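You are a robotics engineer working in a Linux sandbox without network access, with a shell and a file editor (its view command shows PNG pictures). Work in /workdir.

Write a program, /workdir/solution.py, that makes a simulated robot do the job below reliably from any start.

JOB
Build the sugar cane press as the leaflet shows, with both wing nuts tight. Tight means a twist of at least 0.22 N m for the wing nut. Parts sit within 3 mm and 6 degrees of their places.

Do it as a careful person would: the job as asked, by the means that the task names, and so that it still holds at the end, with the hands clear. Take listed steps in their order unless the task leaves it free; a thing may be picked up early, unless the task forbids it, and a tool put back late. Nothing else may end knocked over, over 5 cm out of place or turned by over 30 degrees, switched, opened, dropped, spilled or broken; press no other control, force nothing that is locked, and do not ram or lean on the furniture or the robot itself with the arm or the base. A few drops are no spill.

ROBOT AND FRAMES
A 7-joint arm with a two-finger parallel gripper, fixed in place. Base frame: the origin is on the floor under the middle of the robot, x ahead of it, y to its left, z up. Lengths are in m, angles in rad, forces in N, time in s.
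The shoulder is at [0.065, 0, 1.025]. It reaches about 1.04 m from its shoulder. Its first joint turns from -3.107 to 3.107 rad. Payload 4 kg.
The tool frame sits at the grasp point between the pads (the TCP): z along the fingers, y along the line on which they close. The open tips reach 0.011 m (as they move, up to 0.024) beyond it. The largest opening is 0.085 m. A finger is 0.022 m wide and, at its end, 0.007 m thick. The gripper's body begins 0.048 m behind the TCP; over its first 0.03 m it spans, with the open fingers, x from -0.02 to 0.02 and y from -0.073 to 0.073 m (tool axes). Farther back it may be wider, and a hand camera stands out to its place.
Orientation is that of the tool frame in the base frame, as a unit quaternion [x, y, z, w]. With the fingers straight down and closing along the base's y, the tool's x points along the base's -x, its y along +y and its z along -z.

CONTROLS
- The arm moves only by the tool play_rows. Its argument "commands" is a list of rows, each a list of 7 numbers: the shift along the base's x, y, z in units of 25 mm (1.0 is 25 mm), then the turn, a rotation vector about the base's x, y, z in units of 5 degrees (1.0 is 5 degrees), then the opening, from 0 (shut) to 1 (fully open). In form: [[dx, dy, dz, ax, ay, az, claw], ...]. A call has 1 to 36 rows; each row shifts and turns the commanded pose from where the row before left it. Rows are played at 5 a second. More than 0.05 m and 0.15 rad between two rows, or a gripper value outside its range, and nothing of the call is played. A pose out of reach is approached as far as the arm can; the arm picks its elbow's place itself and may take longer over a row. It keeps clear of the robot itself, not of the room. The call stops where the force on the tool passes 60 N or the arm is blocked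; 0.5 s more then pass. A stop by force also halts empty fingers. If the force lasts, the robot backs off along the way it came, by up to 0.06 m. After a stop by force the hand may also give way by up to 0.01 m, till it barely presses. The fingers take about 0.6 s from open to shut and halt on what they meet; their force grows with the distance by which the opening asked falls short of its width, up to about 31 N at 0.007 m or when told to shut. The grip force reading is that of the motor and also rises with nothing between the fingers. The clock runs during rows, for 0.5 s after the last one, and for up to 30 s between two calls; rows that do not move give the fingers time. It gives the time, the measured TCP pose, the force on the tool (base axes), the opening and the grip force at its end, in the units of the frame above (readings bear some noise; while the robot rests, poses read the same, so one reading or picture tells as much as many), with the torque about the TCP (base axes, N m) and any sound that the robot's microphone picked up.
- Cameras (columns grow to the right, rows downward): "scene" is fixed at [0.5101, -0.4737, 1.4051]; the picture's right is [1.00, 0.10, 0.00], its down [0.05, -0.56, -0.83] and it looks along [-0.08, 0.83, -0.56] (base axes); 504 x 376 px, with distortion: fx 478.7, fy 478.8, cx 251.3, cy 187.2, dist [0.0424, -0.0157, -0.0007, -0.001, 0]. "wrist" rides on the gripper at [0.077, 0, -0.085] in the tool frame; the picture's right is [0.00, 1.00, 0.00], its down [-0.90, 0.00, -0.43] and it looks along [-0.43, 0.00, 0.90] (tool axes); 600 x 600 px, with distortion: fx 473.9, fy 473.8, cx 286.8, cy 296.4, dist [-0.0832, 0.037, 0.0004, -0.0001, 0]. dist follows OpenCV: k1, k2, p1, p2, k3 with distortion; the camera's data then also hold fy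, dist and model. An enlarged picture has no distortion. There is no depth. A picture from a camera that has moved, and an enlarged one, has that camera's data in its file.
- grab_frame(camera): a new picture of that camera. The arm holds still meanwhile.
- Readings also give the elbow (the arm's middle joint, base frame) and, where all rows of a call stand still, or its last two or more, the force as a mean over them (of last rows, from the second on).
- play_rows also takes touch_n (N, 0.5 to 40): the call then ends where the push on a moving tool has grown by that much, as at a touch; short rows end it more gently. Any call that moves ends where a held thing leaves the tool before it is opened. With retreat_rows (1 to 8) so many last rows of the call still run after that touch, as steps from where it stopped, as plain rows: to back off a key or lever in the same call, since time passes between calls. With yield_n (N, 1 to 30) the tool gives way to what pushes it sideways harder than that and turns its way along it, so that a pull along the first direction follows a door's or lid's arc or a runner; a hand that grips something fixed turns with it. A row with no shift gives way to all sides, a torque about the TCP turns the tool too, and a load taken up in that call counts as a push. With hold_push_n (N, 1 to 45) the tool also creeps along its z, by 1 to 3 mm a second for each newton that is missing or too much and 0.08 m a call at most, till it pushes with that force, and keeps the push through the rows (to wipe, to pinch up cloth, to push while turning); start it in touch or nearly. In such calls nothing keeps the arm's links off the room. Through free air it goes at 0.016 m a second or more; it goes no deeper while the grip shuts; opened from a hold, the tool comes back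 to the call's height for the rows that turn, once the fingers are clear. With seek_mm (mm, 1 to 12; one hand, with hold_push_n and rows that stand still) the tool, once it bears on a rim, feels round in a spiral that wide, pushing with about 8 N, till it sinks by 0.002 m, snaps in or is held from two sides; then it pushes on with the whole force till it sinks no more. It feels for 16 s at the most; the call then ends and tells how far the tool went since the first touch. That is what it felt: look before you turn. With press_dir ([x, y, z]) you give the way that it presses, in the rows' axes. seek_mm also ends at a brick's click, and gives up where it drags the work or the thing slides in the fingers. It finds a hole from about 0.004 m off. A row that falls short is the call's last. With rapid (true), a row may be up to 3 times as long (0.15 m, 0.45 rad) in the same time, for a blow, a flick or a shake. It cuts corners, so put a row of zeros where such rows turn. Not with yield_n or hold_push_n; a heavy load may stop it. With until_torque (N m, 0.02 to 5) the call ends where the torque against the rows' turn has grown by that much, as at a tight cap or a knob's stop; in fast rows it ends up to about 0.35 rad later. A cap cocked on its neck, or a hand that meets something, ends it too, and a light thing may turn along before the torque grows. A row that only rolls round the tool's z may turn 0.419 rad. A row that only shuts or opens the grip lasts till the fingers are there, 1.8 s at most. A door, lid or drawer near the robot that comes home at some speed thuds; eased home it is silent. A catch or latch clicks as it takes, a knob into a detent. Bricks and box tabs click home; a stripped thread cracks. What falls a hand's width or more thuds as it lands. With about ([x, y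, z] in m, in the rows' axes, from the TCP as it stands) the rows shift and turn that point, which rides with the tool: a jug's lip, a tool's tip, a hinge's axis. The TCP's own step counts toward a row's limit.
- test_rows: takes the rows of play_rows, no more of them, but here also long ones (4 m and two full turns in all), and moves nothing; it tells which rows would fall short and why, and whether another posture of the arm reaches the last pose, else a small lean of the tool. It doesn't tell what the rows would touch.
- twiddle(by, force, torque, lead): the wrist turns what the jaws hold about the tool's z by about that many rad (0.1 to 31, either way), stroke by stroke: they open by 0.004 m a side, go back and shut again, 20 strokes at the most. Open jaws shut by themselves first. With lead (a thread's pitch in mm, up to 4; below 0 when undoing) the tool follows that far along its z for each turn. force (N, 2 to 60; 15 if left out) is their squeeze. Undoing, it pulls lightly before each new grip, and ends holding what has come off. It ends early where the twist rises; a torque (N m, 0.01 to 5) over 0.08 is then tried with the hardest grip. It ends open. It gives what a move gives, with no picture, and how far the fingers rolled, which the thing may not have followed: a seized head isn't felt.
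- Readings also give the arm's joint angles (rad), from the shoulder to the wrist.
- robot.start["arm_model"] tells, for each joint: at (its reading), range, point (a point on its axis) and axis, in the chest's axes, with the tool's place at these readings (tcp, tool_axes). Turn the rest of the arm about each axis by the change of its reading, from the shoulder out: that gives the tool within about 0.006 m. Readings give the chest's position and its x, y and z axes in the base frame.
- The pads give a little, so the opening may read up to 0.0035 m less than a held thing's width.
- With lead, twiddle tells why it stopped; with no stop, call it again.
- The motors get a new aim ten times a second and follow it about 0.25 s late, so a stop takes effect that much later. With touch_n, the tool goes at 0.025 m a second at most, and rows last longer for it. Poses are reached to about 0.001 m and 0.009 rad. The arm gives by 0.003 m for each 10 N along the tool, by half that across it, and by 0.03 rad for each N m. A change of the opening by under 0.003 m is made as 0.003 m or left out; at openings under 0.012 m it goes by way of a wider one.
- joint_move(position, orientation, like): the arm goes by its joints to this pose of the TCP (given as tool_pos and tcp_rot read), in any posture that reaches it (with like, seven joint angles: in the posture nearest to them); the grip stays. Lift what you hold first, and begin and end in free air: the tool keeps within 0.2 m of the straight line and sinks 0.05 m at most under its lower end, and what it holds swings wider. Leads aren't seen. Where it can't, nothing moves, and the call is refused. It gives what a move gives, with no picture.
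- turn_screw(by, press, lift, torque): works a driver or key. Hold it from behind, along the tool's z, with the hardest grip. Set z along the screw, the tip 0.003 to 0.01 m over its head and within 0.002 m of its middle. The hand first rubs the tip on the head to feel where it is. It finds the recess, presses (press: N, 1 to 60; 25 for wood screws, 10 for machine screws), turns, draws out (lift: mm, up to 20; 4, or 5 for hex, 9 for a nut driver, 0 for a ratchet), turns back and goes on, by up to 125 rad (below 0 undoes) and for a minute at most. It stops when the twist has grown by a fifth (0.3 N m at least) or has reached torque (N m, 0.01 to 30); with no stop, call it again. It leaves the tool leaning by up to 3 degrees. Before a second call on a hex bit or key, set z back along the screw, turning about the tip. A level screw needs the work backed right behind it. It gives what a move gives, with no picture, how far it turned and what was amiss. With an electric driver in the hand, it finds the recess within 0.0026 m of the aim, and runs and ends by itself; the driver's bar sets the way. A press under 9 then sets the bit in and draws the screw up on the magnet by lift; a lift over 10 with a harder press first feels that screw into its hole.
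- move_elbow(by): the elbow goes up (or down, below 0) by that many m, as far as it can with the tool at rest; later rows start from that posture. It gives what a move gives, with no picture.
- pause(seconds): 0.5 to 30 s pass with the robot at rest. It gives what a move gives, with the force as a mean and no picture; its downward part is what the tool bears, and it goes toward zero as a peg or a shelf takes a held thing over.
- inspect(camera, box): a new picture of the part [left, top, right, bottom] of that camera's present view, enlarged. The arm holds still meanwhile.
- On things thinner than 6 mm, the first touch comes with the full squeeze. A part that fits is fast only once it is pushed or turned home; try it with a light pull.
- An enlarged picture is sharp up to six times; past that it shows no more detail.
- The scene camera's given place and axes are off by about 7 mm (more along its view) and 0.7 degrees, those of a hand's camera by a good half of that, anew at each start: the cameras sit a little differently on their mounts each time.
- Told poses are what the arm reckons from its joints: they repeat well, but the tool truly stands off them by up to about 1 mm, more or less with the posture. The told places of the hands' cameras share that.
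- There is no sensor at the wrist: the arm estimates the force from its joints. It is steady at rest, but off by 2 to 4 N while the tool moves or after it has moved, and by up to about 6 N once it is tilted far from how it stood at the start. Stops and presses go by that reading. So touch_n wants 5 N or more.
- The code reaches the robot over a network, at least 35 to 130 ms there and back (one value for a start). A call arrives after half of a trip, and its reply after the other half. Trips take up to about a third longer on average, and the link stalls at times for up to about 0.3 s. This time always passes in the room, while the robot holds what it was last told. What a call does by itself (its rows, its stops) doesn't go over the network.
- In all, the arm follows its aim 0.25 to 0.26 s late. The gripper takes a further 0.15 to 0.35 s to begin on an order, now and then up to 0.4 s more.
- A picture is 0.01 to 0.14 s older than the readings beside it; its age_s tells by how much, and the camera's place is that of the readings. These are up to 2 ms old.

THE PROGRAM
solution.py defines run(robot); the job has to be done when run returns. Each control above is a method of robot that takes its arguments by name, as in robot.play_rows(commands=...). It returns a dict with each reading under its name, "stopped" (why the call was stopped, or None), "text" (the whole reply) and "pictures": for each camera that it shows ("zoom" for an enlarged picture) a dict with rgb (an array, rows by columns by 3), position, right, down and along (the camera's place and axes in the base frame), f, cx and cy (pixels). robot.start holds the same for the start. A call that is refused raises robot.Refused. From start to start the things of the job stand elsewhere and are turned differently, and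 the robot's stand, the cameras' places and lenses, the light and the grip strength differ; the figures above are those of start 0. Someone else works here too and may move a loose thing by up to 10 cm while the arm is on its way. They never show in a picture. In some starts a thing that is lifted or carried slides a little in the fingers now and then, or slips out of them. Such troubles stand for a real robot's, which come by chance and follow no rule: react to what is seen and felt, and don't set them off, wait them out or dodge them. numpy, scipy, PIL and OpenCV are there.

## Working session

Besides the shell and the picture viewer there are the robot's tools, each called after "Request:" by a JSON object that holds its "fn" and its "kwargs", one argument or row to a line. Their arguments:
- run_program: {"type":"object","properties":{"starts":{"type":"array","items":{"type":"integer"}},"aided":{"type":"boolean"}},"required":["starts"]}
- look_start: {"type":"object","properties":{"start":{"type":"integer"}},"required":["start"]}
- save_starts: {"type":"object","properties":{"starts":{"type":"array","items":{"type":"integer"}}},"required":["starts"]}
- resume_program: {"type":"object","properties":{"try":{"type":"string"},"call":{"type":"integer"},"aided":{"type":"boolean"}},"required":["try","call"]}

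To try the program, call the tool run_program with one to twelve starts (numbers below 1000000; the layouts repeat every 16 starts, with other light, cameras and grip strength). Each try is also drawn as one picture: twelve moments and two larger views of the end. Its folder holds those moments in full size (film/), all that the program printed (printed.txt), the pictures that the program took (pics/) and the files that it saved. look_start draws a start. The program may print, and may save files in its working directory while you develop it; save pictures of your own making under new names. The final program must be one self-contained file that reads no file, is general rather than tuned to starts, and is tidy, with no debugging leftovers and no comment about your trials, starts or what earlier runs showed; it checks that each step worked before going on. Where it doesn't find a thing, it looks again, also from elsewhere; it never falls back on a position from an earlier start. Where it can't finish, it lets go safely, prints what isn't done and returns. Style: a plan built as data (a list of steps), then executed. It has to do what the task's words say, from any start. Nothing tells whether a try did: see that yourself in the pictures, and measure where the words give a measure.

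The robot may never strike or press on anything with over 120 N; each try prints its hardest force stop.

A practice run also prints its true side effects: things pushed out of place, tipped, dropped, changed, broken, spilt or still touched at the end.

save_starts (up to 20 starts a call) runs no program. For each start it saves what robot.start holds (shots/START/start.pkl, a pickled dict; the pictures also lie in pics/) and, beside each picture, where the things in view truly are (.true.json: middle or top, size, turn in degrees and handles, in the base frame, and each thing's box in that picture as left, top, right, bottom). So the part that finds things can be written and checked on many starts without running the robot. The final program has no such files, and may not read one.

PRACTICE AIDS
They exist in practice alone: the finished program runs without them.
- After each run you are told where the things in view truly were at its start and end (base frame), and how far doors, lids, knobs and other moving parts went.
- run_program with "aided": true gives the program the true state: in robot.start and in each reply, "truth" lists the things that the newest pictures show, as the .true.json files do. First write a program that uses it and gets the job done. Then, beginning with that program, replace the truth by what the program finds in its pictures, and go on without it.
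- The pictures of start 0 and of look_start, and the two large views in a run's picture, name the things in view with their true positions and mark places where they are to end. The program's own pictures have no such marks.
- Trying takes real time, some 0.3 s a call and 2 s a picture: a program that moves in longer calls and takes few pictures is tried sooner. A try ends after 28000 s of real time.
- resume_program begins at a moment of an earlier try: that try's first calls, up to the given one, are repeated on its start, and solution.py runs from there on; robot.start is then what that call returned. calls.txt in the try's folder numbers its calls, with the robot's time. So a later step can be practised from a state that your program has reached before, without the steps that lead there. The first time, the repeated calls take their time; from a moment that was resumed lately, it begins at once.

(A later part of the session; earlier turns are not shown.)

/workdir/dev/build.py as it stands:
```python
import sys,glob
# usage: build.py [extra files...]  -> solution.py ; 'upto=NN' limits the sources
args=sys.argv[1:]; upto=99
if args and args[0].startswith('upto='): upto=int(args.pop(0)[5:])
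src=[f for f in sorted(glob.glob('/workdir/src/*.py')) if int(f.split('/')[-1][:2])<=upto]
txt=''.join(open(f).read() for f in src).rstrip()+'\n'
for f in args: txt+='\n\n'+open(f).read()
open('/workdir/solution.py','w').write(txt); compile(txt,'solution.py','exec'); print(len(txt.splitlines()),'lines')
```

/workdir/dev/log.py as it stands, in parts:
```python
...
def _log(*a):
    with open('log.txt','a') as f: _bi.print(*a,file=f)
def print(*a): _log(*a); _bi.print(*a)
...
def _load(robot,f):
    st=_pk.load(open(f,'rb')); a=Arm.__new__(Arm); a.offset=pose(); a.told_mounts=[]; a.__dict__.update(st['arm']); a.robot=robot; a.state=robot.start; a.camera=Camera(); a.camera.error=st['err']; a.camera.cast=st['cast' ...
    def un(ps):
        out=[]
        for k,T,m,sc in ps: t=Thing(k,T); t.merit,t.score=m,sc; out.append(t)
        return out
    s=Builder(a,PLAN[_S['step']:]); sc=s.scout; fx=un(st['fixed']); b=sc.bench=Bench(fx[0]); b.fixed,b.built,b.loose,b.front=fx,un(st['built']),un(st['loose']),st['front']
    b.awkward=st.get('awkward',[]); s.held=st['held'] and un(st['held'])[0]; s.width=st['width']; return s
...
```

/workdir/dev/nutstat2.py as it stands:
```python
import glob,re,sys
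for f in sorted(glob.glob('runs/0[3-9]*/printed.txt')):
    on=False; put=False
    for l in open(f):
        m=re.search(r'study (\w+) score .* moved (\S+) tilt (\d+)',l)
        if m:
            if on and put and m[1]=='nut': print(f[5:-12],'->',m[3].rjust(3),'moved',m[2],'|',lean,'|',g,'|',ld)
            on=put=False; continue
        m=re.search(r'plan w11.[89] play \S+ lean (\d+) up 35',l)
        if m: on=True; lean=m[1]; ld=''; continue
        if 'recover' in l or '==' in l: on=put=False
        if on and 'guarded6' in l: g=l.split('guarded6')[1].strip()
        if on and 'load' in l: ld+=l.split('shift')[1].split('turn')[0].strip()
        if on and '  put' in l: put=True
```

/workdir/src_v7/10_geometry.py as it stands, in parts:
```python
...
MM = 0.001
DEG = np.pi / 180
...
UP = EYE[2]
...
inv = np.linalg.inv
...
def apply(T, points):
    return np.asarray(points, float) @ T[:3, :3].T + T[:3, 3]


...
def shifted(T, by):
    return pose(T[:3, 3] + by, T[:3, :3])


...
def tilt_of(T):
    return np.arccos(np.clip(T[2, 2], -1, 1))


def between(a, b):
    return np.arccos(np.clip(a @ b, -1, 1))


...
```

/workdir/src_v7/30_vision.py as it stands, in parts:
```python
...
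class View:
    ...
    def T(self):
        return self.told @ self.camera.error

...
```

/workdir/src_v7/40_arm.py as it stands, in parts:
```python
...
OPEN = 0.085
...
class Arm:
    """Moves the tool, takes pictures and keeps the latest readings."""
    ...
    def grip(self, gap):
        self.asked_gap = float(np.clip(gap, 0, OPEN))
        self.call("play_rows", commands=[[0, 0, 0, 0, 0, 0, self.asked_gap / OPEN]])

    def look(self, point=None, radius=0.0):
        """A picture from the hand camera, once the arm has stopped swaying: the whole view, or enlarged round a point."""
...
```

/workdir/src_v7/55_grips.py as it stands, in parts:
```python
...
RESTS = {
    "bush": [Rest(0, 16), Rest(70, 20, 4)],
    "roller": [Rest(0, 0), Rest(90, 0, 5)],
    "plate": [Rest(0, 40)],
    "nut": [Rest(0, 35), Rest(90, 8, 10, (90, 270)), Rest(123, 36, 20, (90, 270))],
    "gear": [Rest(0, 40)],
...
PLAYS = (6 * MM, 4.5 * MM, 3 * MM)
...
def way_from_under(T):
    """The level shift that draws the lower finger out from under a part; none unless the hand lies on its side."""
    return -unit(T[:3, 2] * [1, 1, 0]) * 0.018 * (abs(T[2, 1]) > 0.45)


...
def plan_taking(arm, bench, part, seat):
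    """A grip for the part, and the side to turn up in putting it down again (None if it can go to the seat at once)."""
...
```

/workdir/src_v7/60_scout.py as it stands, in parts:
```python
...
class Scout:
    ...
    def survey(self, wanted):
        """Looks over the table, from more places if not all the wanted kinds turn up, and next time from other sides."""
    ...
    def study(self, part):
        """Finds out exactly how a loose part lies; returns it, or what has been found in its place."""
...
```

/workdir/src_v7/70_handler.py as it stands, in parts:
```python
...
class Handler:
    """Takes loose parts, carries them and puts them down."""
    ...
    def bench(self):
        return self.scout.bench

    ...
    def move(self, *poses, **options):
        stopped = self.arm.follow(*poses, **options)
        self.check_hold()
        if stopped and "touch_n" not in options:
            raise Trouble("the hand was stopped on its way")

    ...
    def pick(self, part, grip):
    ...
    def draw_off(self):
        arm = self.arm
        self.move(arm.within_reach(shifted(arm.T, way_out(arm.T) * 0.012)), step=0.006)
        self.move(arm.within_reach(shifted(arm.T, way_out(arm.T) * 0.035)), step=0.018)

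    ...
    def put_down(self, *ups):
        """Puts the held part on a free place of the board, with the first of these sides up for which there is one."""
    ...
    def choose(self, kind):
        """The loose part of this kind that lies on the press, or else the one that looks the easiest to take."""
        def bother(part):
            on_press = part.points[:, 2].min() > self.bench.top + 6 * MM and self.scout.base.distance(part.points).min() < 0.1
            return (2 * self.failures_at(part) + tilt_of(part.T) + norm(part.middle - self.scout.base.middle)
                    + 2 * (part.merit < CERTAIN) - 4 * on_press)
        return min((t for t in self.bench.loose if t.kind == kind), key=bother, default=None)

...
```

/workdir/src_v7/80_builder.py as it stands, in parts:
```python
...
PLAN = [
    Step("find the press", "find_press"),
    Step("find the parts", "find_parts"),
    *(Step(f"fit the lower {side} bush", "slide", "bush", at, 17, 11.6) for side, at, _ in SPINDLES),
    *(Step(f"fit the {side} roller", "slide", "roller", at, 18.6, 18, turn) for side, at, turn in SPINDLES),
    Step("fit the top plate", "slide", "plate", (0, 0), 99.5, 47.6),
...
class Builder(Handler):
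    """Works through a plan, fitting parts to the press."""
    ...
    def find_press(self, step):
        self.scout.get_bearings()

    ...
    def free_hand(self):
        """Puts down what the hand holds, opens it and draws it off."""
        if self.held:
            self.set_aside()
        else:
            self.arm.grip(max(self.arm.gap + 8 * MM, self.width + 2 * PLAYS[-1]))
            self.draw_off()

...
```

View /tmp/m.png

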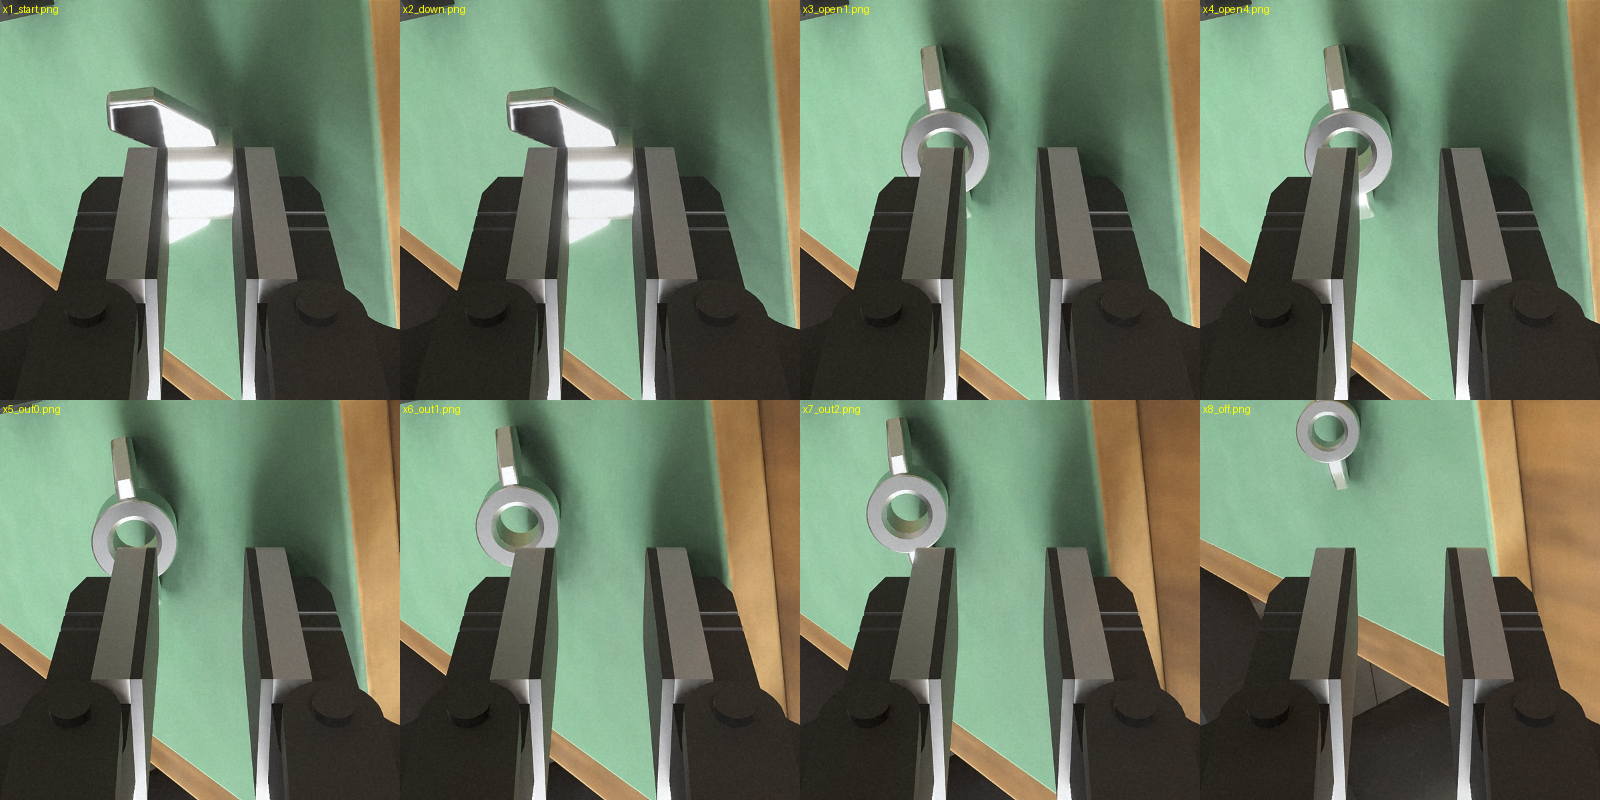

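```bash
cd /workdir && cat > dev/t6.py <<'EOF'
def run(robot):
    b=_load(robot,open('/workdir/dev/ckpath').read().strip()); arm=b.arm; b.width=0.0119; arm.asked_gap=0; b.held=None
    k=[0]
    def shot(tag):
        k[0]+=1
        v=arm.look(apply(arm.T,UP*0.022),0.035); cv2.imwrite(f'x{k[0]}_{tag}.png',cv2.resize(v.rgb,(400,400))[...,::-1])
        print(tag,'gap',round(arm.gap*1000,1),'z',round(arm.T[2,3]*1000,1),'F',np.array(arm.state['ft_force']),arm.state['time_s'])
    shot('start')
    b.move(shifted(arm.T,-UP*MM))
    arm.grip(b.width+3.2*MM); shot('open3')
    w=way_from_under(arm.T)+UP*2.5*MM
    b.move(shifted(arm.T,w),step=0.002); shot(f'out')
    b.draw_off(); shot('off')
EOF
python3 dev/build.py dev/log.py dev/t6.py; python3 dev/nutstat2.py | cut -c1-150 | awk '{print $1,$2,$3}' | sort | uniq -c | awk '{split($2,a,"_"); k=a[1]; if ($4<20) ok[k]+=$1; else bad[k]+=$1} END {for (k in ok) print k, ok[k], bad[k]+0}' | sort
```

```text
2306 lines
030 1 0
036 2 0
037 7 4
041 15 1
047 10 6
053 3 1
056 9 0
057 1 0
067 12 1
```

Request:
{"fn": "resume_program", "kwargs": {
  "try": "071_start89",
  "call": 987
}}

```text
start 89: the program ran to its end; ended at 1224 s after 9 calls; force stops 0; side effects: none; picture: runs/073_start89/film.png
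truly, at the start (base frame, m): red press base middle [0.329, 0.428, 0.817], turned -45.0 degrees; brass bush middle [-0.073, 0.547, 0.762], turned 110.0 degrees; brass bush middle [-0.033, 0.65, 0.762], turned 92.0 degrees; fluted roller middle [0.215, 0.5, 0.8], turned -143.0 degrees; iron gear middle [0.484, 0.142, 0.758], turned 138.0 degrees; brass bush middle [0.137, 0.781, 0.762], turned -108.0 degrees; brass bush middle [0.014, 0.747, 0.753], turned -76.0 degrees; fluted roller middle [0.034, 0.443, 0.816], turned -164.0 degrees; iron gear middle [0.468, 0.293, 0.758], turned 43.0 degrees; brass bush middle [0.203, 0.711, 0.762], turned -101.0 degrees; brass bush middle [0.096, 0.696, 0.762], turned -45.0 degrees; fluted roller middle [0.257, 0.686, 0.773], turned -35.0 degrees; iron gear middle [0.616, 0.118, 0.758], turned 48.0 degrees; red top plate middle [0.576, 0.293, 0.766], turned -45.0 degrees; turning bar middle [0.223, 0.322, 0.787], turned -45.0 degrees; wing nut middle [0.508, 0.048, 0.76], turned -37.0 degrees
truly, at the end (base frame, m): red press base middle [0.329, 0.428, 0.817], turned -45.0 degrees; brass bush middle [0.347, 0.402, 0.784], turned 22.0 degrees; brass bush middle [0.348, 0.445, 0.866], turned 101.0 degrees; fluted roller middle [0.304, 0.446, 0.84], turned 145.0 degrees; iron gear middle [0.484, 0.142, 0.758], turned 138.0 degrees; brass bush middle [0.304, 0.446, 0.866], turned -105.0 degrees; fluted roller middle [0.348, 0.445, 0.84], turned -135.0 degrees; iron gear middle [0.468, 0.293, 0.758], turned 43.0 degrees; brass bush middle [0.348, 0.446, 0.784], turned -116.0 degrees; brass bush middle [0.347, 0.401, 0.866], turned -116.0 degrees; fluted roller middle [0.346, 0.401, 0.84], turned -34.0 degrees; iron gear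 middle [0.616, 0.118, 0.758], turned 48.0 degrees; red top plate middle [0.337, 0.434, 0.862], turned -45.0 degrees; turning bar middle [0.223, 0.322, 0.787], turned -45.0 degrees; wing nut middle [0.51, 0.045, 0.763], turned -158.0 degrees; wing nut middle [0.271, 0.5, 0.886], turned -44.0 degrees
start gap 11.9 z 778.3 F [1.1 0.7 1.6] 1216.8
open3 gap 14.7 z 777.9 F [0.9 0.4 3.8] 1218.9
out gap 15.7 z 779.5 F [ 1.2 -0.3  0.5] 1221.5
off gap 15.7 z 807.4 F [ 1.2 -0.9 -0.4] 1223.5
```

```bash
cd /workdir && cat > dev/t6.py <<'EOF'
_V=[None]
def _release(self):
    arm, self.held = self.arm, None
    if way_from_under(arm.T).any():
        down,more={'B':(1,3.2),'C':(1,6),'D':(2.2,3.2)}[_V[0]]
        self.move(shifted(arm.T, -UP * down*MM))
        arm.grip(self.width + more * MM)
        self.move(shifted(arm.T, way_from_under(arm.T) + UP * 2.5 * MM), step=0.002)
    else:
        arm.grip(self.width + 2 * PLAYS[-1])
    self.draw_off()
Handler.release=_release
def run(robot):
    b=Builder(Arm(robot),PLAN); arm=b.arm
    b.find_press(None); b.scout.survey(['nut']); full=list(RESTS['nut']); n=0; last=None; part=None; _V[0]='B'
    for it in range(40):
        try:
            arm.asked_gap=OPEN
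            part=b.scout.study(part if part in b.bench.loose else b.choose('nut')); tilt=tilt_of(part.T)/DEG
            if last: _bi.print('RESULT',last,round(tilt),flush=True); n+=1
            last=None
            if n>=12: break
            RESTS['nut']=full[1:2] if tilt<20 else full
            grip,up=plan_taking(arm,b.bench,part,None)
            b.pick(part,grip); _V[0]='BCD'[n%3]
            part=b.put_down(up)
            if between(up,UP)<0.8: last=(_V[0],round(grip.width*1000,1),np.round(apply(inv(b.bench.board.T),part.middle)[:2]*1000).tolist())
        except Exception as e:
            last=None; _log('ERR',repr(e))
            try:
                RESTS['nut']=full; b.free_hand(); arm.asked_gap=OPEN; b.scout.survey(['nut','nut'])
            except Exception as e: _log('ERR2',repr(e))
EOF
python3 dev/build.py dev/log.py dev/t6.py
```

```text
2325 lines
```

Request:
{"fn": "run_program", "kwargs": {
  "starts": [54,55,65,66,69,72,73,79]
}}

```text
start 54: the program ran to its end; ended at 1121 s after 1094 calls; force stops 0; side effects: none; picture: runs/074_start54/film.png
truly, at the start (base frame, m): red press base middle [0.486, -0.034, 0.817], turned -89.0 degrees; brass bush middle [0.285, 0.183, 0.762], turned -143.0 degrees; brass bush middle [0.294, 0.237, 0.762], turned 82.0 degrees; fluted roller middle [0.485, 0.255, 0.816], turned 171.0 degrees; iron gear middle [0.377, -0.225, 0.758], turned -142.0 degrees; brass bush middle [0.398, 0.346, 0.762], turned 57.0 degrees; brass bush middle [0.488, 0.353, 0.762], turned -4.0 degrees; fluted roller middle [0.567, 0.389, 0.816], turned -23.0 degrees; iron gear middle [0.277, -0.257, 0.756], turned -135.0 degrees; brass bush middle [0.542, 0.3, 0.762], turned 156.0 degrees; brass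 bush middle [0.613, 0.246, 0.762], turned -46.0 degrees; fluted roller middle [0.562, 0.151, 0.816], turned 128.0 degrees; iron gear middle [0.43, -0.406, 0.758], turned -104.0 degrees; red top plate middle [0.568, -0.303, 0.766], turned -89.0 degrees; turning bar middle [0.336, -0.036, 0.787], turned -89.0 degrees; wing nut middle [0.597, -0.045, 0.76], turned -144.0 degrees
truly, at the end (base frame, m): red press base middle [0.486, -0.034, 0.817], turned -89.0 degrees; brass bush middle [0.285, 0.183, 0.762], turned -143.0 degrees; brass bush middle [0.294, 0.237, 0.762], turned 82.0 degrees; fluted roller middle [0.485, 0.255, 0.816], turned 171.0 degrees; iron gear middle [0.377, -0.225, 0.758], turned -142.0 degrees; brass bush middle [0.398, 0.346, 0.762], turned 57.0 degrees; brass bush middle [0.488, 0.353, 0.762], turned -4.0 degrees; fluted roller middle [0.567, 0.389, 0.816], turned -23.0 degrees; iron gear middle [0.272, -0.257, 0.754], turned -137.0 degrees; brass bush middle [0.542, 0.3, 0.762], turned 156.0 degrees; iron gear middle [0.43, -0.406, 0.758], turned -104.0 degrees; red top plate middle [0.568, -0.303, 0.766], turned -89.0 degrees; turning bar middle [0.335, -0.036, 0.787], turned -89.0 degrees; wing nut middle [0.321, -0.409, 0.763], turned 121.0 degrees; wing nut middle [0.37, -0.46, 0.76], turned -119.0 degrees
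RESULT ('B', np.float64(37.5), [275.0, -111.0]) 2
RESULT ('C', np.float64(11.9), [394.0, -130.0]) 1
RESULT ('D', np.float64(11.9), [372.0, -131.0]) 1
RESULT ('B', np.float64(11.9), [372.0, -131.0]) 1
RESULT ('C', np.float64(11.9), [372.0, -131.0]) 1
RESULT ('D', np.float64(11.9), [372.0, -131.0]) 123
RESULT ('B', np.float64(11.9), [372.0, -131.0]) 2
RESULT ('C', np.float64(11.9), [372.0, -131.0]) 1
RESULT ('D', np.float64(11.9), [372.0, -131.0]) 1
RESULT ('B', np.float64(11.9), [372.0, -131.0]) 1
RESULT ('C', np.float64(11.9), [372.0, -131.0]) 1
RESULT ('D', np.float64(11.9), [372.0, -131.0]) 1

start 55: the program ran to its end; ended at 1213 s after 941 calls; force stops 0; side effects: none; picture: runs/074_start55/film.png
truly, at the start (base frame, m): red press base middle [0.535, 0.12, 0.817], turned -90.0 degrees; brass bush middle [0.553, 0.524, 0.762], turned 120.0 degrees; brass bush middle [0.364, 0.459, 0.762], turned -37.0 degrees; fluted roller middle [0.412, 0.376, 0.816], turned 139.0 degrees; iron gear middle [0.655, 0.165, 0.758], turned 167.0 degrees; brass bush middle [0.495, 0.456, 0.762], turned -122.0 degrees; brass bush middle [0.32, 0.387, 0.753], turned -105.0 degrees; fluted roller middle [0.458, 0.26, 0.773], turned -55.0 degrees; iron gear middle [0.503, -0.277, 0.758], turned -156.0 degrees; brass bush middle [0.617, 0.332, 0.762], turned -50.0 degrees; brass bush middle [0.641, 0.397, 0.762], turned 64.0 degrees; fluted roller middle [0.65, 0.474, 0.816], turned 30.0 degrees; iron gear middle [0.418, -0.221, 0.758], turned 119.0 degrees; red top plate middle [0.615, -0.15, 0.766], turned -90.0 degrees; turning bar middle [0.385, 0.12, 0.787], turned -90.0 degrees; wing nut middle [0.322, 0.089, 0.75], turned 23.0 degrees
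truly, at the end (base frame, m): red press base middle [0.535, 0.12, 0.817], turned -90.0 degrees; brass bush middle [0.553, 0.524, 0.762], turned 120.0 degrees; brass bush middle [0.364, 0.459, 0.762], turned -37.0 degrees; fluted roller middle [0.412, 0.376, 0.816], turned 139.0 degrees; iron gear middle [0.655, 0.165, 0.758], turned 167.0 degrees; brass bush middle [0.495, 0.456, 0.762], turned -122.0 degrees; brass bush middle [0.319, 0.385, 0.753], turned -107.0 degrees; iron gear middle [0.503, -0.277, 0.758], turned -156.0 degrees; brass bush middle [0.617, 0.332, 0.762], turned -50.0 degrees; brass bush middle [0.641, 0.397, 0.762], turned 64.0 degrees; fluted roller middle [0.65, 0.474, 0.816], turned 30.0 degrees; iron gear middle [0.499, -0.215, 0.758], turned 117.0 degrees; red top plate middle [0.615, -0.15, 0.766], turned -90.0 degrees; turning bar middle [0.384, 0.12, 0.787], turned -90.0 degrees; wing nut middle [0.371, -0.275, 0.763], turned -50.0 degrees
RESULT ('B', np.float64(11.8), [176.0, -55.0]) 1
RESULT ('C', np.float64(11.9), [216.0, 0.0]) 0
RESULT ('D', np.float64(11.9), [285.0, 4.0]) 123
RESULT ('B', np.float64(11.9), [216.0, -0.0]) 1
RESULT ('C', np.float64(11.9), [285.0, 4.0]) 2
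RESULT ('D', np.float64(11.9), [216.0, 18.0]) 0
RESULT ('B', np.float64(11.9), [216.0, -0.0]) 1
RESULT ('C', np.float64(11.9), [196.0, 0.0]) 123
RESULT ('D', np.float64(11.9), [216.0, 0.0]) 1
RESULT ('B', np.float64(11.9), [272.0, -131.0]) 1
RESULT ('C', np.float64(11.9), [254.0, -76.0]) 1
RESULT ('D', np.float64(11.9), [394.0, -130.0]) 1

start 65: the program ran to its end; ended at 1410 s after 1213 calls; force stops 0; side effects: none; picture: runs/074_start65/film.png
truly, at the start (base frame, m): red press base middle [0.435, 0.463, 0.817], turned -45.0 degrees; brass bush middle [0.38, 0.638, 0.762], turned 31.0 degrees; brass bush middle [0.025, 0.569, 0.753], turned 81.0 degrees; fluted roller middle [0.168, 0.486, 0.816], turned 37.0 degrees; iron gear middle [0.484, 0.261, 0.758], turned -67.0 degrees; brass bush middle [0.054, 0.666, 0.762], turned -4.0 degrees; brass bush middle [0.185, 0.665, 0.762], turned 50.0 degrees; fluted roller middle [0.301, 0.458, 0.773], turned -132.0 degrees; iron gear middle [0.559, 0.529, 0.758], turned -22.0 degrees; brass bush middle [0.26, 0.776, 0.762], turned -76.0 degrees; brass bush middle [0.262, 0.673, 0.762], turned 160.0 degrees; fluted roller middle [0.203, 0.732, 0.816], turned 173.0 degrees; iron gear middle [0.657, 0.244, 0.758], turned 56.0 degrees; red top plate middle [0.682, 0.329, 0.766], turned -45.0 degrees; turning bar middle [0.329, 0.357, 0.787], turned -45.0 degrees; wing nut middle [0.605, 0.081, 0.76], turned -92.0 degrees
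truly, at the end (base frame, m): red press base middle [0.435, 0.463, 0.817], turned -45.0 degrees; brass bush middle [0.38, 0.638, 0.762], turned 31.0 degrees; brass bush middle [0.025, 0.569, 0.753], turned 81.0 degrees; fluted roller middle [0.168, 0.486, 0.816], turned 37.0 degrees; iron gear middle [0.484, 0.261, 0.758], turned -67.0 degrees; brass bush middle [0.054, 0.666, 0.762], turned -4.0 degrees; brass bush middle [0.185, 0.665, 0.762], turned 50.0 degrees; fluted roller middle [0.301, 0.458, 0.773], turned -132.0 degrees; iron gear middle [0.559, 0.529, 0.758], turned -22.0 degrees; brass bush middle [0.26, 0.776, 0.762], turned -76.0 degrees; brass bush middle [0.262, 0.673, 0.762], turned 160.0 degrees; fluted roller middle [0.203, 0.732, 0.816], turned 173.0 degrees; iron gear middle [0.657, 0.244, 0.758], turned 56.0 degrees; red top plate middle [0.682, 0.329, 0.766], turned -45.0 degrees; turning bar middle [0.329, 0.357, 0.787], turned -45.0 degrees; wing nut middle [0.605, 0.081, 0.76], turned -92.0 degrees

start 66: the program ran to its end; ended at 1222 s after 880 calls; force stops 0; side effects: none; picture: runs/074_start66/film.png
truly, at the start (base frame, m): red press base middle [0.446, 0.387, 0.817], turned -46.0 degrees; brass bush middle [0.086, 0.506, 0.762], turned -18.0 degrees; brass bush middle [0.072, 0.562, 0.762], turned 129.0 degrees; fluted roller middle [0.159, 0.545, 0.816], turned 13.0 degrees; iron gear middle [0.34, 0.195, 0.757], turned 35.0 degrees; brass bush middle [0.133, 0.647, 0.762], turned 134.0 degrees; brass bush middle [0.428, 0.559, 0.762], turned 63.0 degrees; fluted roller middle [0.109, 0.427, 0.804], turned 97.0 degrees; iron gear middle [0.501, 0.06, 0.758], turned -151.0 degrees; brass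 bush middle [0.393, 0.615, 0.762], turned 96.0 degrees; brass bush middle [0.23, 0.697, 0.762], turned -92.0 degrees; fluted roller middle [0.336, 0.655, 0.816], turned 25.0 degrees; iron gear middle [0.597, 0.013, 0.758], turned -32.0 degrees; red top plate middle [0.691, 0.248, 0.766], turned -46.0 degrees; turning bar middle [0.338, 0.282, 0.787], turned -46.0 degrees; wing nut middle [0.506, 0.201, 0.76], turned 131.0 degrees
truly, at the end (base frame, m): red press base middle [0.446, 0.387, 0.817], turned -46.0 degrees; brass bush middle [0.086, 0.506, 0.762], turned -18.0 degrees; brass bush middle [0.072, 0.562, 0.762], turned 129.0 degrees; iron gear middle [0.337, 0.192, 0.755], turned 32.0 degrees; brass bush middle [0.428, 0.559, 0.762], turned 63.0 degrees; fluted roller middle [0.109, 0.427, 0.804], turned 97.0 degrees; iron gear middle [0.501, 0.059, 0.758], turned -151.0 degrees; brass bush middle [0.393, 0.615, 0.762], turned 96.0 degrees; brass bush middle [0.23, 0.697, 0.762], turned -92.0 degrees; fluted roller middle [0.336, 0.655, 0.816], turned 25.0 degrees; iron gear middle [0.597, 0.013, 0.758], turned -32.0 degrees; red top plate middle [0.691, 0.248, 0.766], turned -46.0 degrees; turning bar middle [0.337, 0.282, 0.787], turned -46.0 degrees; wing nut middle [0.457, 0.132, 0.763], turned -26.0 degrees; wing nut middle [0.642, 0.13, 0.76], turned -106.0 degrees; bar rest middle [0.341, 0.285, 0.762], turned -46.0 degrees
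RESULT ('B', np.float64(37.5), [193.0, -36.0]) 0
RESULT ('C', np.float64(11.9), [192.0, -131.0]) 1
RESULT ('D', np.float64(11.9), [192.0, -131.0]) 1
RESULT ('B', np.float64(11.9), [192.0, -131.0]) 1
RESULT ('C', np.float64(11.9), [192.0, -131.0]) 1
RESULT ('D', np.float64(11.9), [395.0, -39.0]) 0
RESULT ('B', np.float64(11.9), [192.0, -131.0]) 1
RESULT ('C', np.float64(11.9), [192.0, -131.0]) 1
RESULT ('D', np.float64(11.9), [192.0, -131.0]) 122
RESULT ('B', np.float64(11.9), [192.0, -131.0]) 1
RESULT ('C', np.float64(11.9), [212.0, -131.0]) 0
RESULT ('D', np.float64(11.9), [192.0, -131.0]) 1

start 69: the program ran to its end; ended at 1003 s after 815 calls; force stops 0; side effects: none; picture: runs/074_start69/film.png
truly, at the start (base frame, m): red press base middle [0.585, 0.12, 0.817], turned -90.0 degrees; brass bush middle [0.494, 0.573, 0.753], turned -171.0 degrees; brass bush middle [0.594, 0.598, 0.75], turned -16.0 degrees; fluted roller middle [0.426, 0.464, 0.816], turned 54.0 degrees; iron gear middle [0.373, 0.036, 0.755], turned 17.0 degrees; brass bush middle [0.689, 0.528, 0.762], turned -116.0 degrees; brass bush middle [0.594, 0.462, 0.762], turned 71.0 degrees; fluted roller middle [0.54, 0.43, 0.773], turned 1.0 degrees; iron gear middle [0.427, -0.046, 0.758], turned -97.0 degrees; brass bush middle [0.709, 0.464, 0.762], turned -64.0 degrees; brass bush middle [0.669, 0.298, 0.762], turned 124.0 degrees; fluted roller middle [0.655, 0.376, 0.816], turned -109.0 degrees; iron gear middle [0.583, -0.171, 0.758], turned 169.0 degrees; red top plate middle [0.665, -0.15, 0.766], turned -90.0 degrees; turning bar middle [0.435, 0.12, 0.787], turned -90.0 degrees; wing nut middle [0.437, -0.249, 0.76], turned -80.0 degrees
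truly, at the end (base frame, m): red press base middle [0.585, 0.12, 0.817], turned -90.0 degrees; brass bush middle [0.494, 0.573, 0.753], turned -171.0 degrees; fluted roller middle [0.426, 0.464, 0.816], turned 54.0 degrees; iron gear middle [0.366, 0.036, 0.753], turned 15.0 degrees; brass bush middle [0.689, 0.528, 0.762], turned -116.0 degrees; iron gear middle [0.427, -0.046, 0.758], turned -97.0 degrees; brass bush middle [0.669, 0.298, 0.762], turned 124.0 degrees; fluted roller middle [0.655, 0.376, 0.816], turned -109.0 degrees; iron gear middle [0.583, -0.171, 0.758], turned 169.0 degrees; red top plate middle [0.665, -0.15, 0.766], turned -90.0 degrees; turning bar middle [0.435, 0.12, 0.787], turned -90.0 degrees; wing nut middle [0.437, -0.249, 0.76], turned -81.0 degrees; wing nut middle [0.416, -0.174, 0.763], turned 121.0 degrees; bar rest middle [0.439, 0.12, 0.762], turned -90.0 degrees; green work board middle [0.55, 0.12, 0.756], turned -90.0 degrees
RESULT ('B', np.float64(36.0), [355.0, -21.0]) 1
RESULT ('C', np.float64(11.9), [395.0, -20.0]) 1
RESULT ('D', np.float64(11.9), [395.0, 16.0]) 1
RESULT ('B', np.float64(11.9), [396.0, 0.0]) 1
RESULT ('C', np.float64(11.9), [395.0, 16.0]) 2
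RESULT ('D', np.float64(11.9), [395.0, -2.0]) 123
RESULT ('B', np.float64(11.9), [395.0, 16.0]) 1
RESULT ('C', np.float64(11.9), [395.0, 16.0]) 0
RESULT ('D', np.float64(11.9), [395.0, -2.0]) 1
RESULT ('B', np.float64(11.9), [395.0, 16.0]) 2
RESULT ('C', np.float64(11.9), [396.0, 18.0]) 0
RESULT ('D', np.float64(11.9), [292.0, -131.0]) 1

start 72: the program ran to its end; ended at 1349 s after 865 calls; force stops 0; side effects: tebu roller0 on the floor; picture: runs/074_start72/film.png
truly, at the start (base frame, m): red press base middle [0.539, 0.082, 0.817], turned -81.0 degrees; brass bush middle [0.343, 0.544, 0.75], turned -105.0 degrees; brass bush middle [0.285, 0.438, 0.762], turned -24.0 degrees; fluted roller middle [0.271, 0.299, 0.804], turned 0.0 degrees; iron gear middle [0.376, -0.306, 0.758], turned 136.0 degrees; brass bush middle [0.397, 0.475, 0.762], turned -139.0 degrees; brass bush middle [0.463, 0.476, 0.762], turned 17.0 degrees; fluted roller middle [0.493, 0.357, 0.816], turned -77.0 degrees; iron gear middle [0.441, -0.095, 0.758], turned -9.0 degrees; brass bush middle [0.582, 0.265, 0.762], turned -38.0 degrees; brass bush middle [0.537, 0.424, 0.762], turned 0.0 degrees; fluted roller middle [0.581, 0.337, 0.816], turned 138.0 degrees; iron gear middle [0.314, -0.208, 0.758], turned -90.0 degrees; red top plate middle [0.565, -0.2, 0.766], turned -90.0 degrees; turning bar middle [0.335, 0.07, 0.787], turned -90.0 degrees; wing nut middle [0.294, -0.127, 0.76], turned -106.0 degrees
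truly, at the end (base frame, m): red press base middle [0.539, 0.082, 0.817], turned -81.0 degrees; brass bush middle [0.343, 0.544, 0.75], turned -105.0 degrees; brass bush middle [0.285, 0.438, 0.762], turned -24.0 degrees; fluted roller middle [0.181, 0.332, 0.021], turned -94.0 degrees; iron gear middle [0.376, -0.306, 0.758], turned 136.0 degrees; brass bush middle [0.397, 0.475, 0.762], turned -139.0 degrees; brass bush middle [0.463, 0.476, 0.762], turned 17.0 degrees; fluted roller middle [0.493, 0.357, 0.816], turned -77.0 degrees; iron gear middle [0.441, -0.095, 0.758], turned -9.0 degrees; brass bush middle [0.582, 0.265, 0.762], turned -38.0 degrees; brass bush middle [0.537, 0.424, 0.762], turned 0.0 degrees; fluted roller middle [0.581, 0.337, 0.816], turned 138.0 degrees; iron gear middle [0.314, -0.208, 0.758], turned -90.0 degrees; red top plate middle [0.565, -0.2, 0.766], turned -90.0 degrees; turning bar middle [0.335, 0.07, 0.787], turned -90.0 degrees; wing nut middle [0.45, -0.328, 0.76], turned 147.0 degrees
RESULT ('B', np.float64(36.0), [256.0, -2.0]) 1
RESULT ('C', np.float64(11.9), [-272.0, -131.0]) 0
RESULT ('D', np.float64(11.9), [-292.0, -131.0]) 0
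RESULT ('B', np.float64(11.9), [-292.0, -131.0]) 1
RESULT ('C', np.float64(11.9), [-292.0, -131.0]) 0
RESULT ('D', np.float64(11.9), [-292.0, -131.0]) 1
RESULT ('B', np.float64(11.9), [-292.0, -131.0]) 0
RESULT ('C', np.float64(11.9), [-292.0, -131.0]) 1
RESULT ('D', np.float64(11.9), [-292.0, -131.0]) 1
RESULT ('B', np.float64(11.9), [-292.0, -131.0]) 1
RESULT ('C', np.float64(11.9), [-292.0, -131.0]) 1
RESULT ('D', np.float64(11.9), [-292.0, -131.0]) 0

start 73: the program ran to its end; ended at 1097 s after 1063 calls; force stops 0; side effects: none; picture: runs/074_start73/film.png
truly, at the start (base frame, m): red press base middle [0.329, 0.428, 0.817], turned -45.0 degrees; brass bush middle [-0.073, 0.547, 0.762], turned 110.0 degrees; brass bush middle [-0.033, 0.65, 0.762], turned 92.0 degrees; fluted roller middle [0.215, 0.5, 0.8], turned -143.0 degrees; iron gear middle [0.484, 0.142, 0.758], turned 138.0 degrees; brass bush middle [0.137, 0.781, 0.762], turned -108.0 degrees; brass bush middle [0.014, 0.747, 0.753], turned -76.0 degrees; fluted roller middle [0.034, 0.443, 0.816], turned -164.0 degrees; iron gear middle [0.468, 0.293, 0.758], turned 43.0 degrees; brass bush middle [0.203, 0.711, 0.762], turned -101.0 degrees; brass bush middle [0.096, 0.696, 0.762], turned -45.0 degrees; fluted roller middle [0.257, 0.686, 0.773], turned -35.0 degrees; iron gear middle [0.616, 0.118, 0.758], turned 48.0 degrees; red top plate middle [0.576, 0.293, 0.766], turned -45.0 degrees; turning bar middle [0.223, 0.322, 0.787], turned -45.0 degrees; wing nut middle [0.508, 0.048, 0.76], turned -37.0 degrees
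truly, at the end (base frame, m): red press base middle [0.329, 0.428, 0.817], turned -45.0 degrees; fluted roller middle [0.213, 0.5, 0.798], turned -146.0 degrees; iron gear middle [0.484, 0.142, 0.758], turned 138.0 degrees; brass bush middle [0.137, 0.781, 0.762], turned -108.0 degrees; brass bush middle [0.014, 0.747, 0.753], turned -76.0 degrees; iron gear middle [0.468, 0.293, 0.758], turned 43.0 degrees; brass bush middle [0.203, 0.711, 0.762], turned -101.0 degrees; brass bush middle [0.096, 0.696, 0.762], turned -45.0 degrees; fluted roller middle [0.257, 0.686, 0.773], turned -35.0 degrees; iron gear middle [0.616, 0.118, 0.758], turned 48.0 degrees; red top plate middle [0.576, 0.293, 0.766], turned -45.0 degrees; turning bar middle [0.222, 0.321, 0.787], turned -45.0 degrees; wing nut middle [0.46, 0.06, 0.763], turned 143.0 degrees; wing nut middle [0.372, 0.124, 0.76], turned 38.0 degrees; bar rest middle [0.226, 0.325, 0.762], turned -45.0 degrees; green work board middle [0.304, 0.403, 0.756], turned -45.0 degrees
RESULT ('B', np.float64(11.9), [392.0, -131.0]) 122
RESULT ('C', np.float64(11.9), [394.0, -130.0]) 1
RESULT ('D', np.float64(11.9), [394.0, -130.0]) 1
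RESULT ('B', np.float64(11.9), [394.0, -130.0]) 1
RESULT ('C', np.float64(11.9), [393.0, -130.0]) 124
RESULT ('D', np.float64(11.9), [393.0, -130.0]) 1
RESULT ('B', np.float64(11.9), [396.0, -109.0]) 123
RESULT ('C', np.float64(11.9), [396.0, -55.0]) 1
RESULT ('D', np.float64(11.9), [351.0, -131.0]) 1
RESULT ('B', np.float64(11.9), [396.0, -109.0]) 123
RESULT ('C', np.float64(11.9), [396.0, -55.0]) 0
RESULT ('D', np.float64(11.9), [352.0, -131.0]) 1

start 79: the program ran to its end; ended at 1438 s after 1248 calls; force stops 0; side effects: none; picture: runs/074_start79/film.png
truly, at the start (base frame, m): red press base middle [0.366, 0.39, 0.817], turned -45.0 degrees; brass bush middle [0.153, 0.602, 0.762], turned -134.0 degrees; brass bush middle [0.002, 0.499, 0.762], turned -8.0 degrees; fluted roller middle [0.077, 0.529, 0.773], turned 42.0 degrees; iron gear middle [0.424, 0.499, 0.758], turned -50.0 degrees; brass bush middle [0.15, 0.301, 0.753], turned 11.0 degrees; brass bush middle [0.12, 0.716, 0.762], turned -168.0 degrees; fluted roller middle [0.052, 0.617, 0.816], turned -19.0 degrees; iron gear middle [0.504, 0.423, 0.758], turned -60.0 degrees; brass bush middle [0.208, 0.68, 0.762], turned 11.0 degrees; brass bush middle [0.134, 0.66, 0.762], turned -45.0 degrees; fluted roller middle [0.279, 0.64, 0.816], turned 103.0 degrees; iron gear middle [0.521, 0.13, 0.758], turned -101.0 degrees; red top plate middle [0.612, 0.254, 0.766], turned -45.0 degrees; turning bar middle [0.211, 0.458, 0.787], turned 42.0 degrees; wing nut middle [0.682, 0.082, 0.751], turned -103.0 degrees
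truly, at the end (base frame, m): red press base middle [0.366, 0.39, 0.817], turned -45.0 degrees; brass bush middle [0.153, 0.602, 0.762], turned -134.0 degrees; brass bush middle [0.002, 0.499, 0.762], turned -8.0 degrees; fluted roller middle [0.077, 0.529, 0.773], turned 42.0 degrees; iron gear middle [0.424, 0.499, 0.758], turned -50.0 degrees; brass bush middle [0.15, 0.301, 0.753], turned 11.0 degrees; brass bush middle [0.12, 0.716, 0.762], turned -168.0 degrees; fluted roller middle [0.052, 0.617, 0.816], turned -19.0 degrees; iron gear middle [0.504, 0.423, 0.758], turned -60.0 degrees; brass bush middle [0.208, 0.68, 0.762], turned 11.0 degrees; brass bush middle [0.134, 0.66, 0.762], turned -45.0 degrees; fluted roller middle [0.279, 0.64, 0.816], turned 103.0 degrees; iron gear middle [0.521, 0.13, 0.758], turned -101.0 degrees; red top plate middle [0.612, 0.254, 0.766], turned -45.0 degrees; turning bar middle [0.211, 0.458, 0.787], turned 42.0 degrees; wing nut middle [0.682, 0.082, 0.751], turned -103.0 degrees
```

```bash
cd /workdir; for s in 65 79; do grep -E "ERR|plan|study" runs/074_start$s/log.txt | head -6 | cut -c1-200; done; grep -nE "roller|ERR|sound|thud|trouble" runs/074_start72/log.txt | cut -c1-260 | head -30
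```

```text
[78s c63]   study roller score 0.49 moved 0.6 tilt 0 [-353.9   61.5    0. ] yaw 35.2 lean [-0.2  0.1]
[88s c75]   study gear score 0.79 moved 1.7 tilt 0 [ 41.8 168.7   0. ] yaw 23.2 lean [ 0.1 -0. ]
[98s c82]   study nut score 0.60 moved 0.6 tilt 0 [ 309.8 -182.   -11.9] yaw 147.0 lean [ 0.4 -0.2]
[104s c88]   study nut score 0.62 moved 0.4 tilt 1 [ 309.6 -182.3  -11.9] yaw 147.2 lean [0.7 0. ]
ERR TypeError('cannot unpack non-iterable NoneType object')
[135s c114]   study nut score 0.61 moved 0.3 tilt 1 [ 309.5 -182.1  -11.9] yaw 147.2 lean [0.9 0.1]
[82s c67]   study nut score 0.52 moved 0.6 tilt 90 [ 152.7 -129.4    8.4] yaw 75.4 lean [22.7 86.8]
[92s c81]   study nut score 0.59 moved 0.7 tilt 1 [442.3  44.1 -11.8] yaw 122.4 lean [-1.  -0.3]
[101s c96]   study nut score 0.58 moved 0.3 tilt 1 [442.   44.2 -11.8] yaw 122.5 lean [-1.  -0.1]
ERR TypeError('cannot unpack non-iterable NoneType object')
[139s c121]   study roller score 0.49 moved 0.8 tilt 0 [-238.4  149.4    0. ] yaw 60.5 lean [ 0.  -0.1]
[152s c137]   study nut score 0.58 moved 0.2 tilt 1 [442.2  44.1 -11.8] yaw 122.4 lean [-1.  -0.2]
8:[50s c41]   scan +bush[-369, -165, 10]t1m0.63 +bush[-354, 88, 10]t1m0.67 +bush[-408, 15, 11]t10m0.47 +bush[-195, 133, 10]t1m0.64 +bush[-406, -52, 10]t1m0.64 +bush[-475, -106, -2]t180m0.49 +roller[-288, 43, 64]t0m0.32 +roller[-268, 132, 64]t1m0.29
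11:[81s c59]   study roller score 0.49 moved 0.4 tilt 0 [-287.6   43.9    0. ] yaw 100.5 lean [ 0.2 -0. ]
12:[88s c66]   study roller score 0.51 moved 0.7 tilt 0 [-267.7  131.6    0. ] yaw 138.3 lean [ 0. -0.]
14:[101s c74] survey {'bush': 6, 'roller': 2, 'bar': 1, 'gear': 3, 'plate': 1, 'nut': 2}
21:[126s c90]    trouble: the hand was stopped on its way
22:[126s c90]    trouble: the nut is not in the fingers
24:ERR Trouble('the nut is not in the fingers')
26:[150s c103] survey {'bush': 6, 'roller': 2, 'bar': 1, 'gear': 3, 'plate': 1, 'nut': 2}
92:[473s c321]    trouble: the fingers met something beside the nut
93:ERR Trouble('the fingers met something beside the nut')
94:[476s c323]    call play_rows stop:  F [ 1.5  0.9 -0.8] gap 57.3 q3 -0.31 ['heard: thud']
95:[492s c332] survey {'bush': 6, 'roller': 2, 'bar': 1, 'gear': 3, 'plate': 1, 'nut': 2}
144:[738s c485]    trouble: the hand was stopped on its way
145:[738s c485]    trouble: the nut is not in the fingers
147:ERR Trouble('the nut is not in the fingers')
149:[755s c497] survey {'bush': 6, 'roller': 2, 'bar': 1, 'gear': 3, 'plate': 1, 'nut': 2}
206:[1038s c676]    trouble: the nut is not in the fingers
208:ERR Trouble('the nut is not in the fingers')
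210:[1055s c687] survey {'bush': 6, 'roller': 2, 'bar': 1, 'gear': 3, 'plate': 1, 'nut': 2}
249:[1262s c813]    trouble: the nut is not in the fingers
251:ERR Trouble('the nut is not in the fingers')
253:[1280s c824] survey {'bush': 6, 'roller': 2, 'bar': 1, 'gear': 3, 'plate': 1, 'nut': 2}
```

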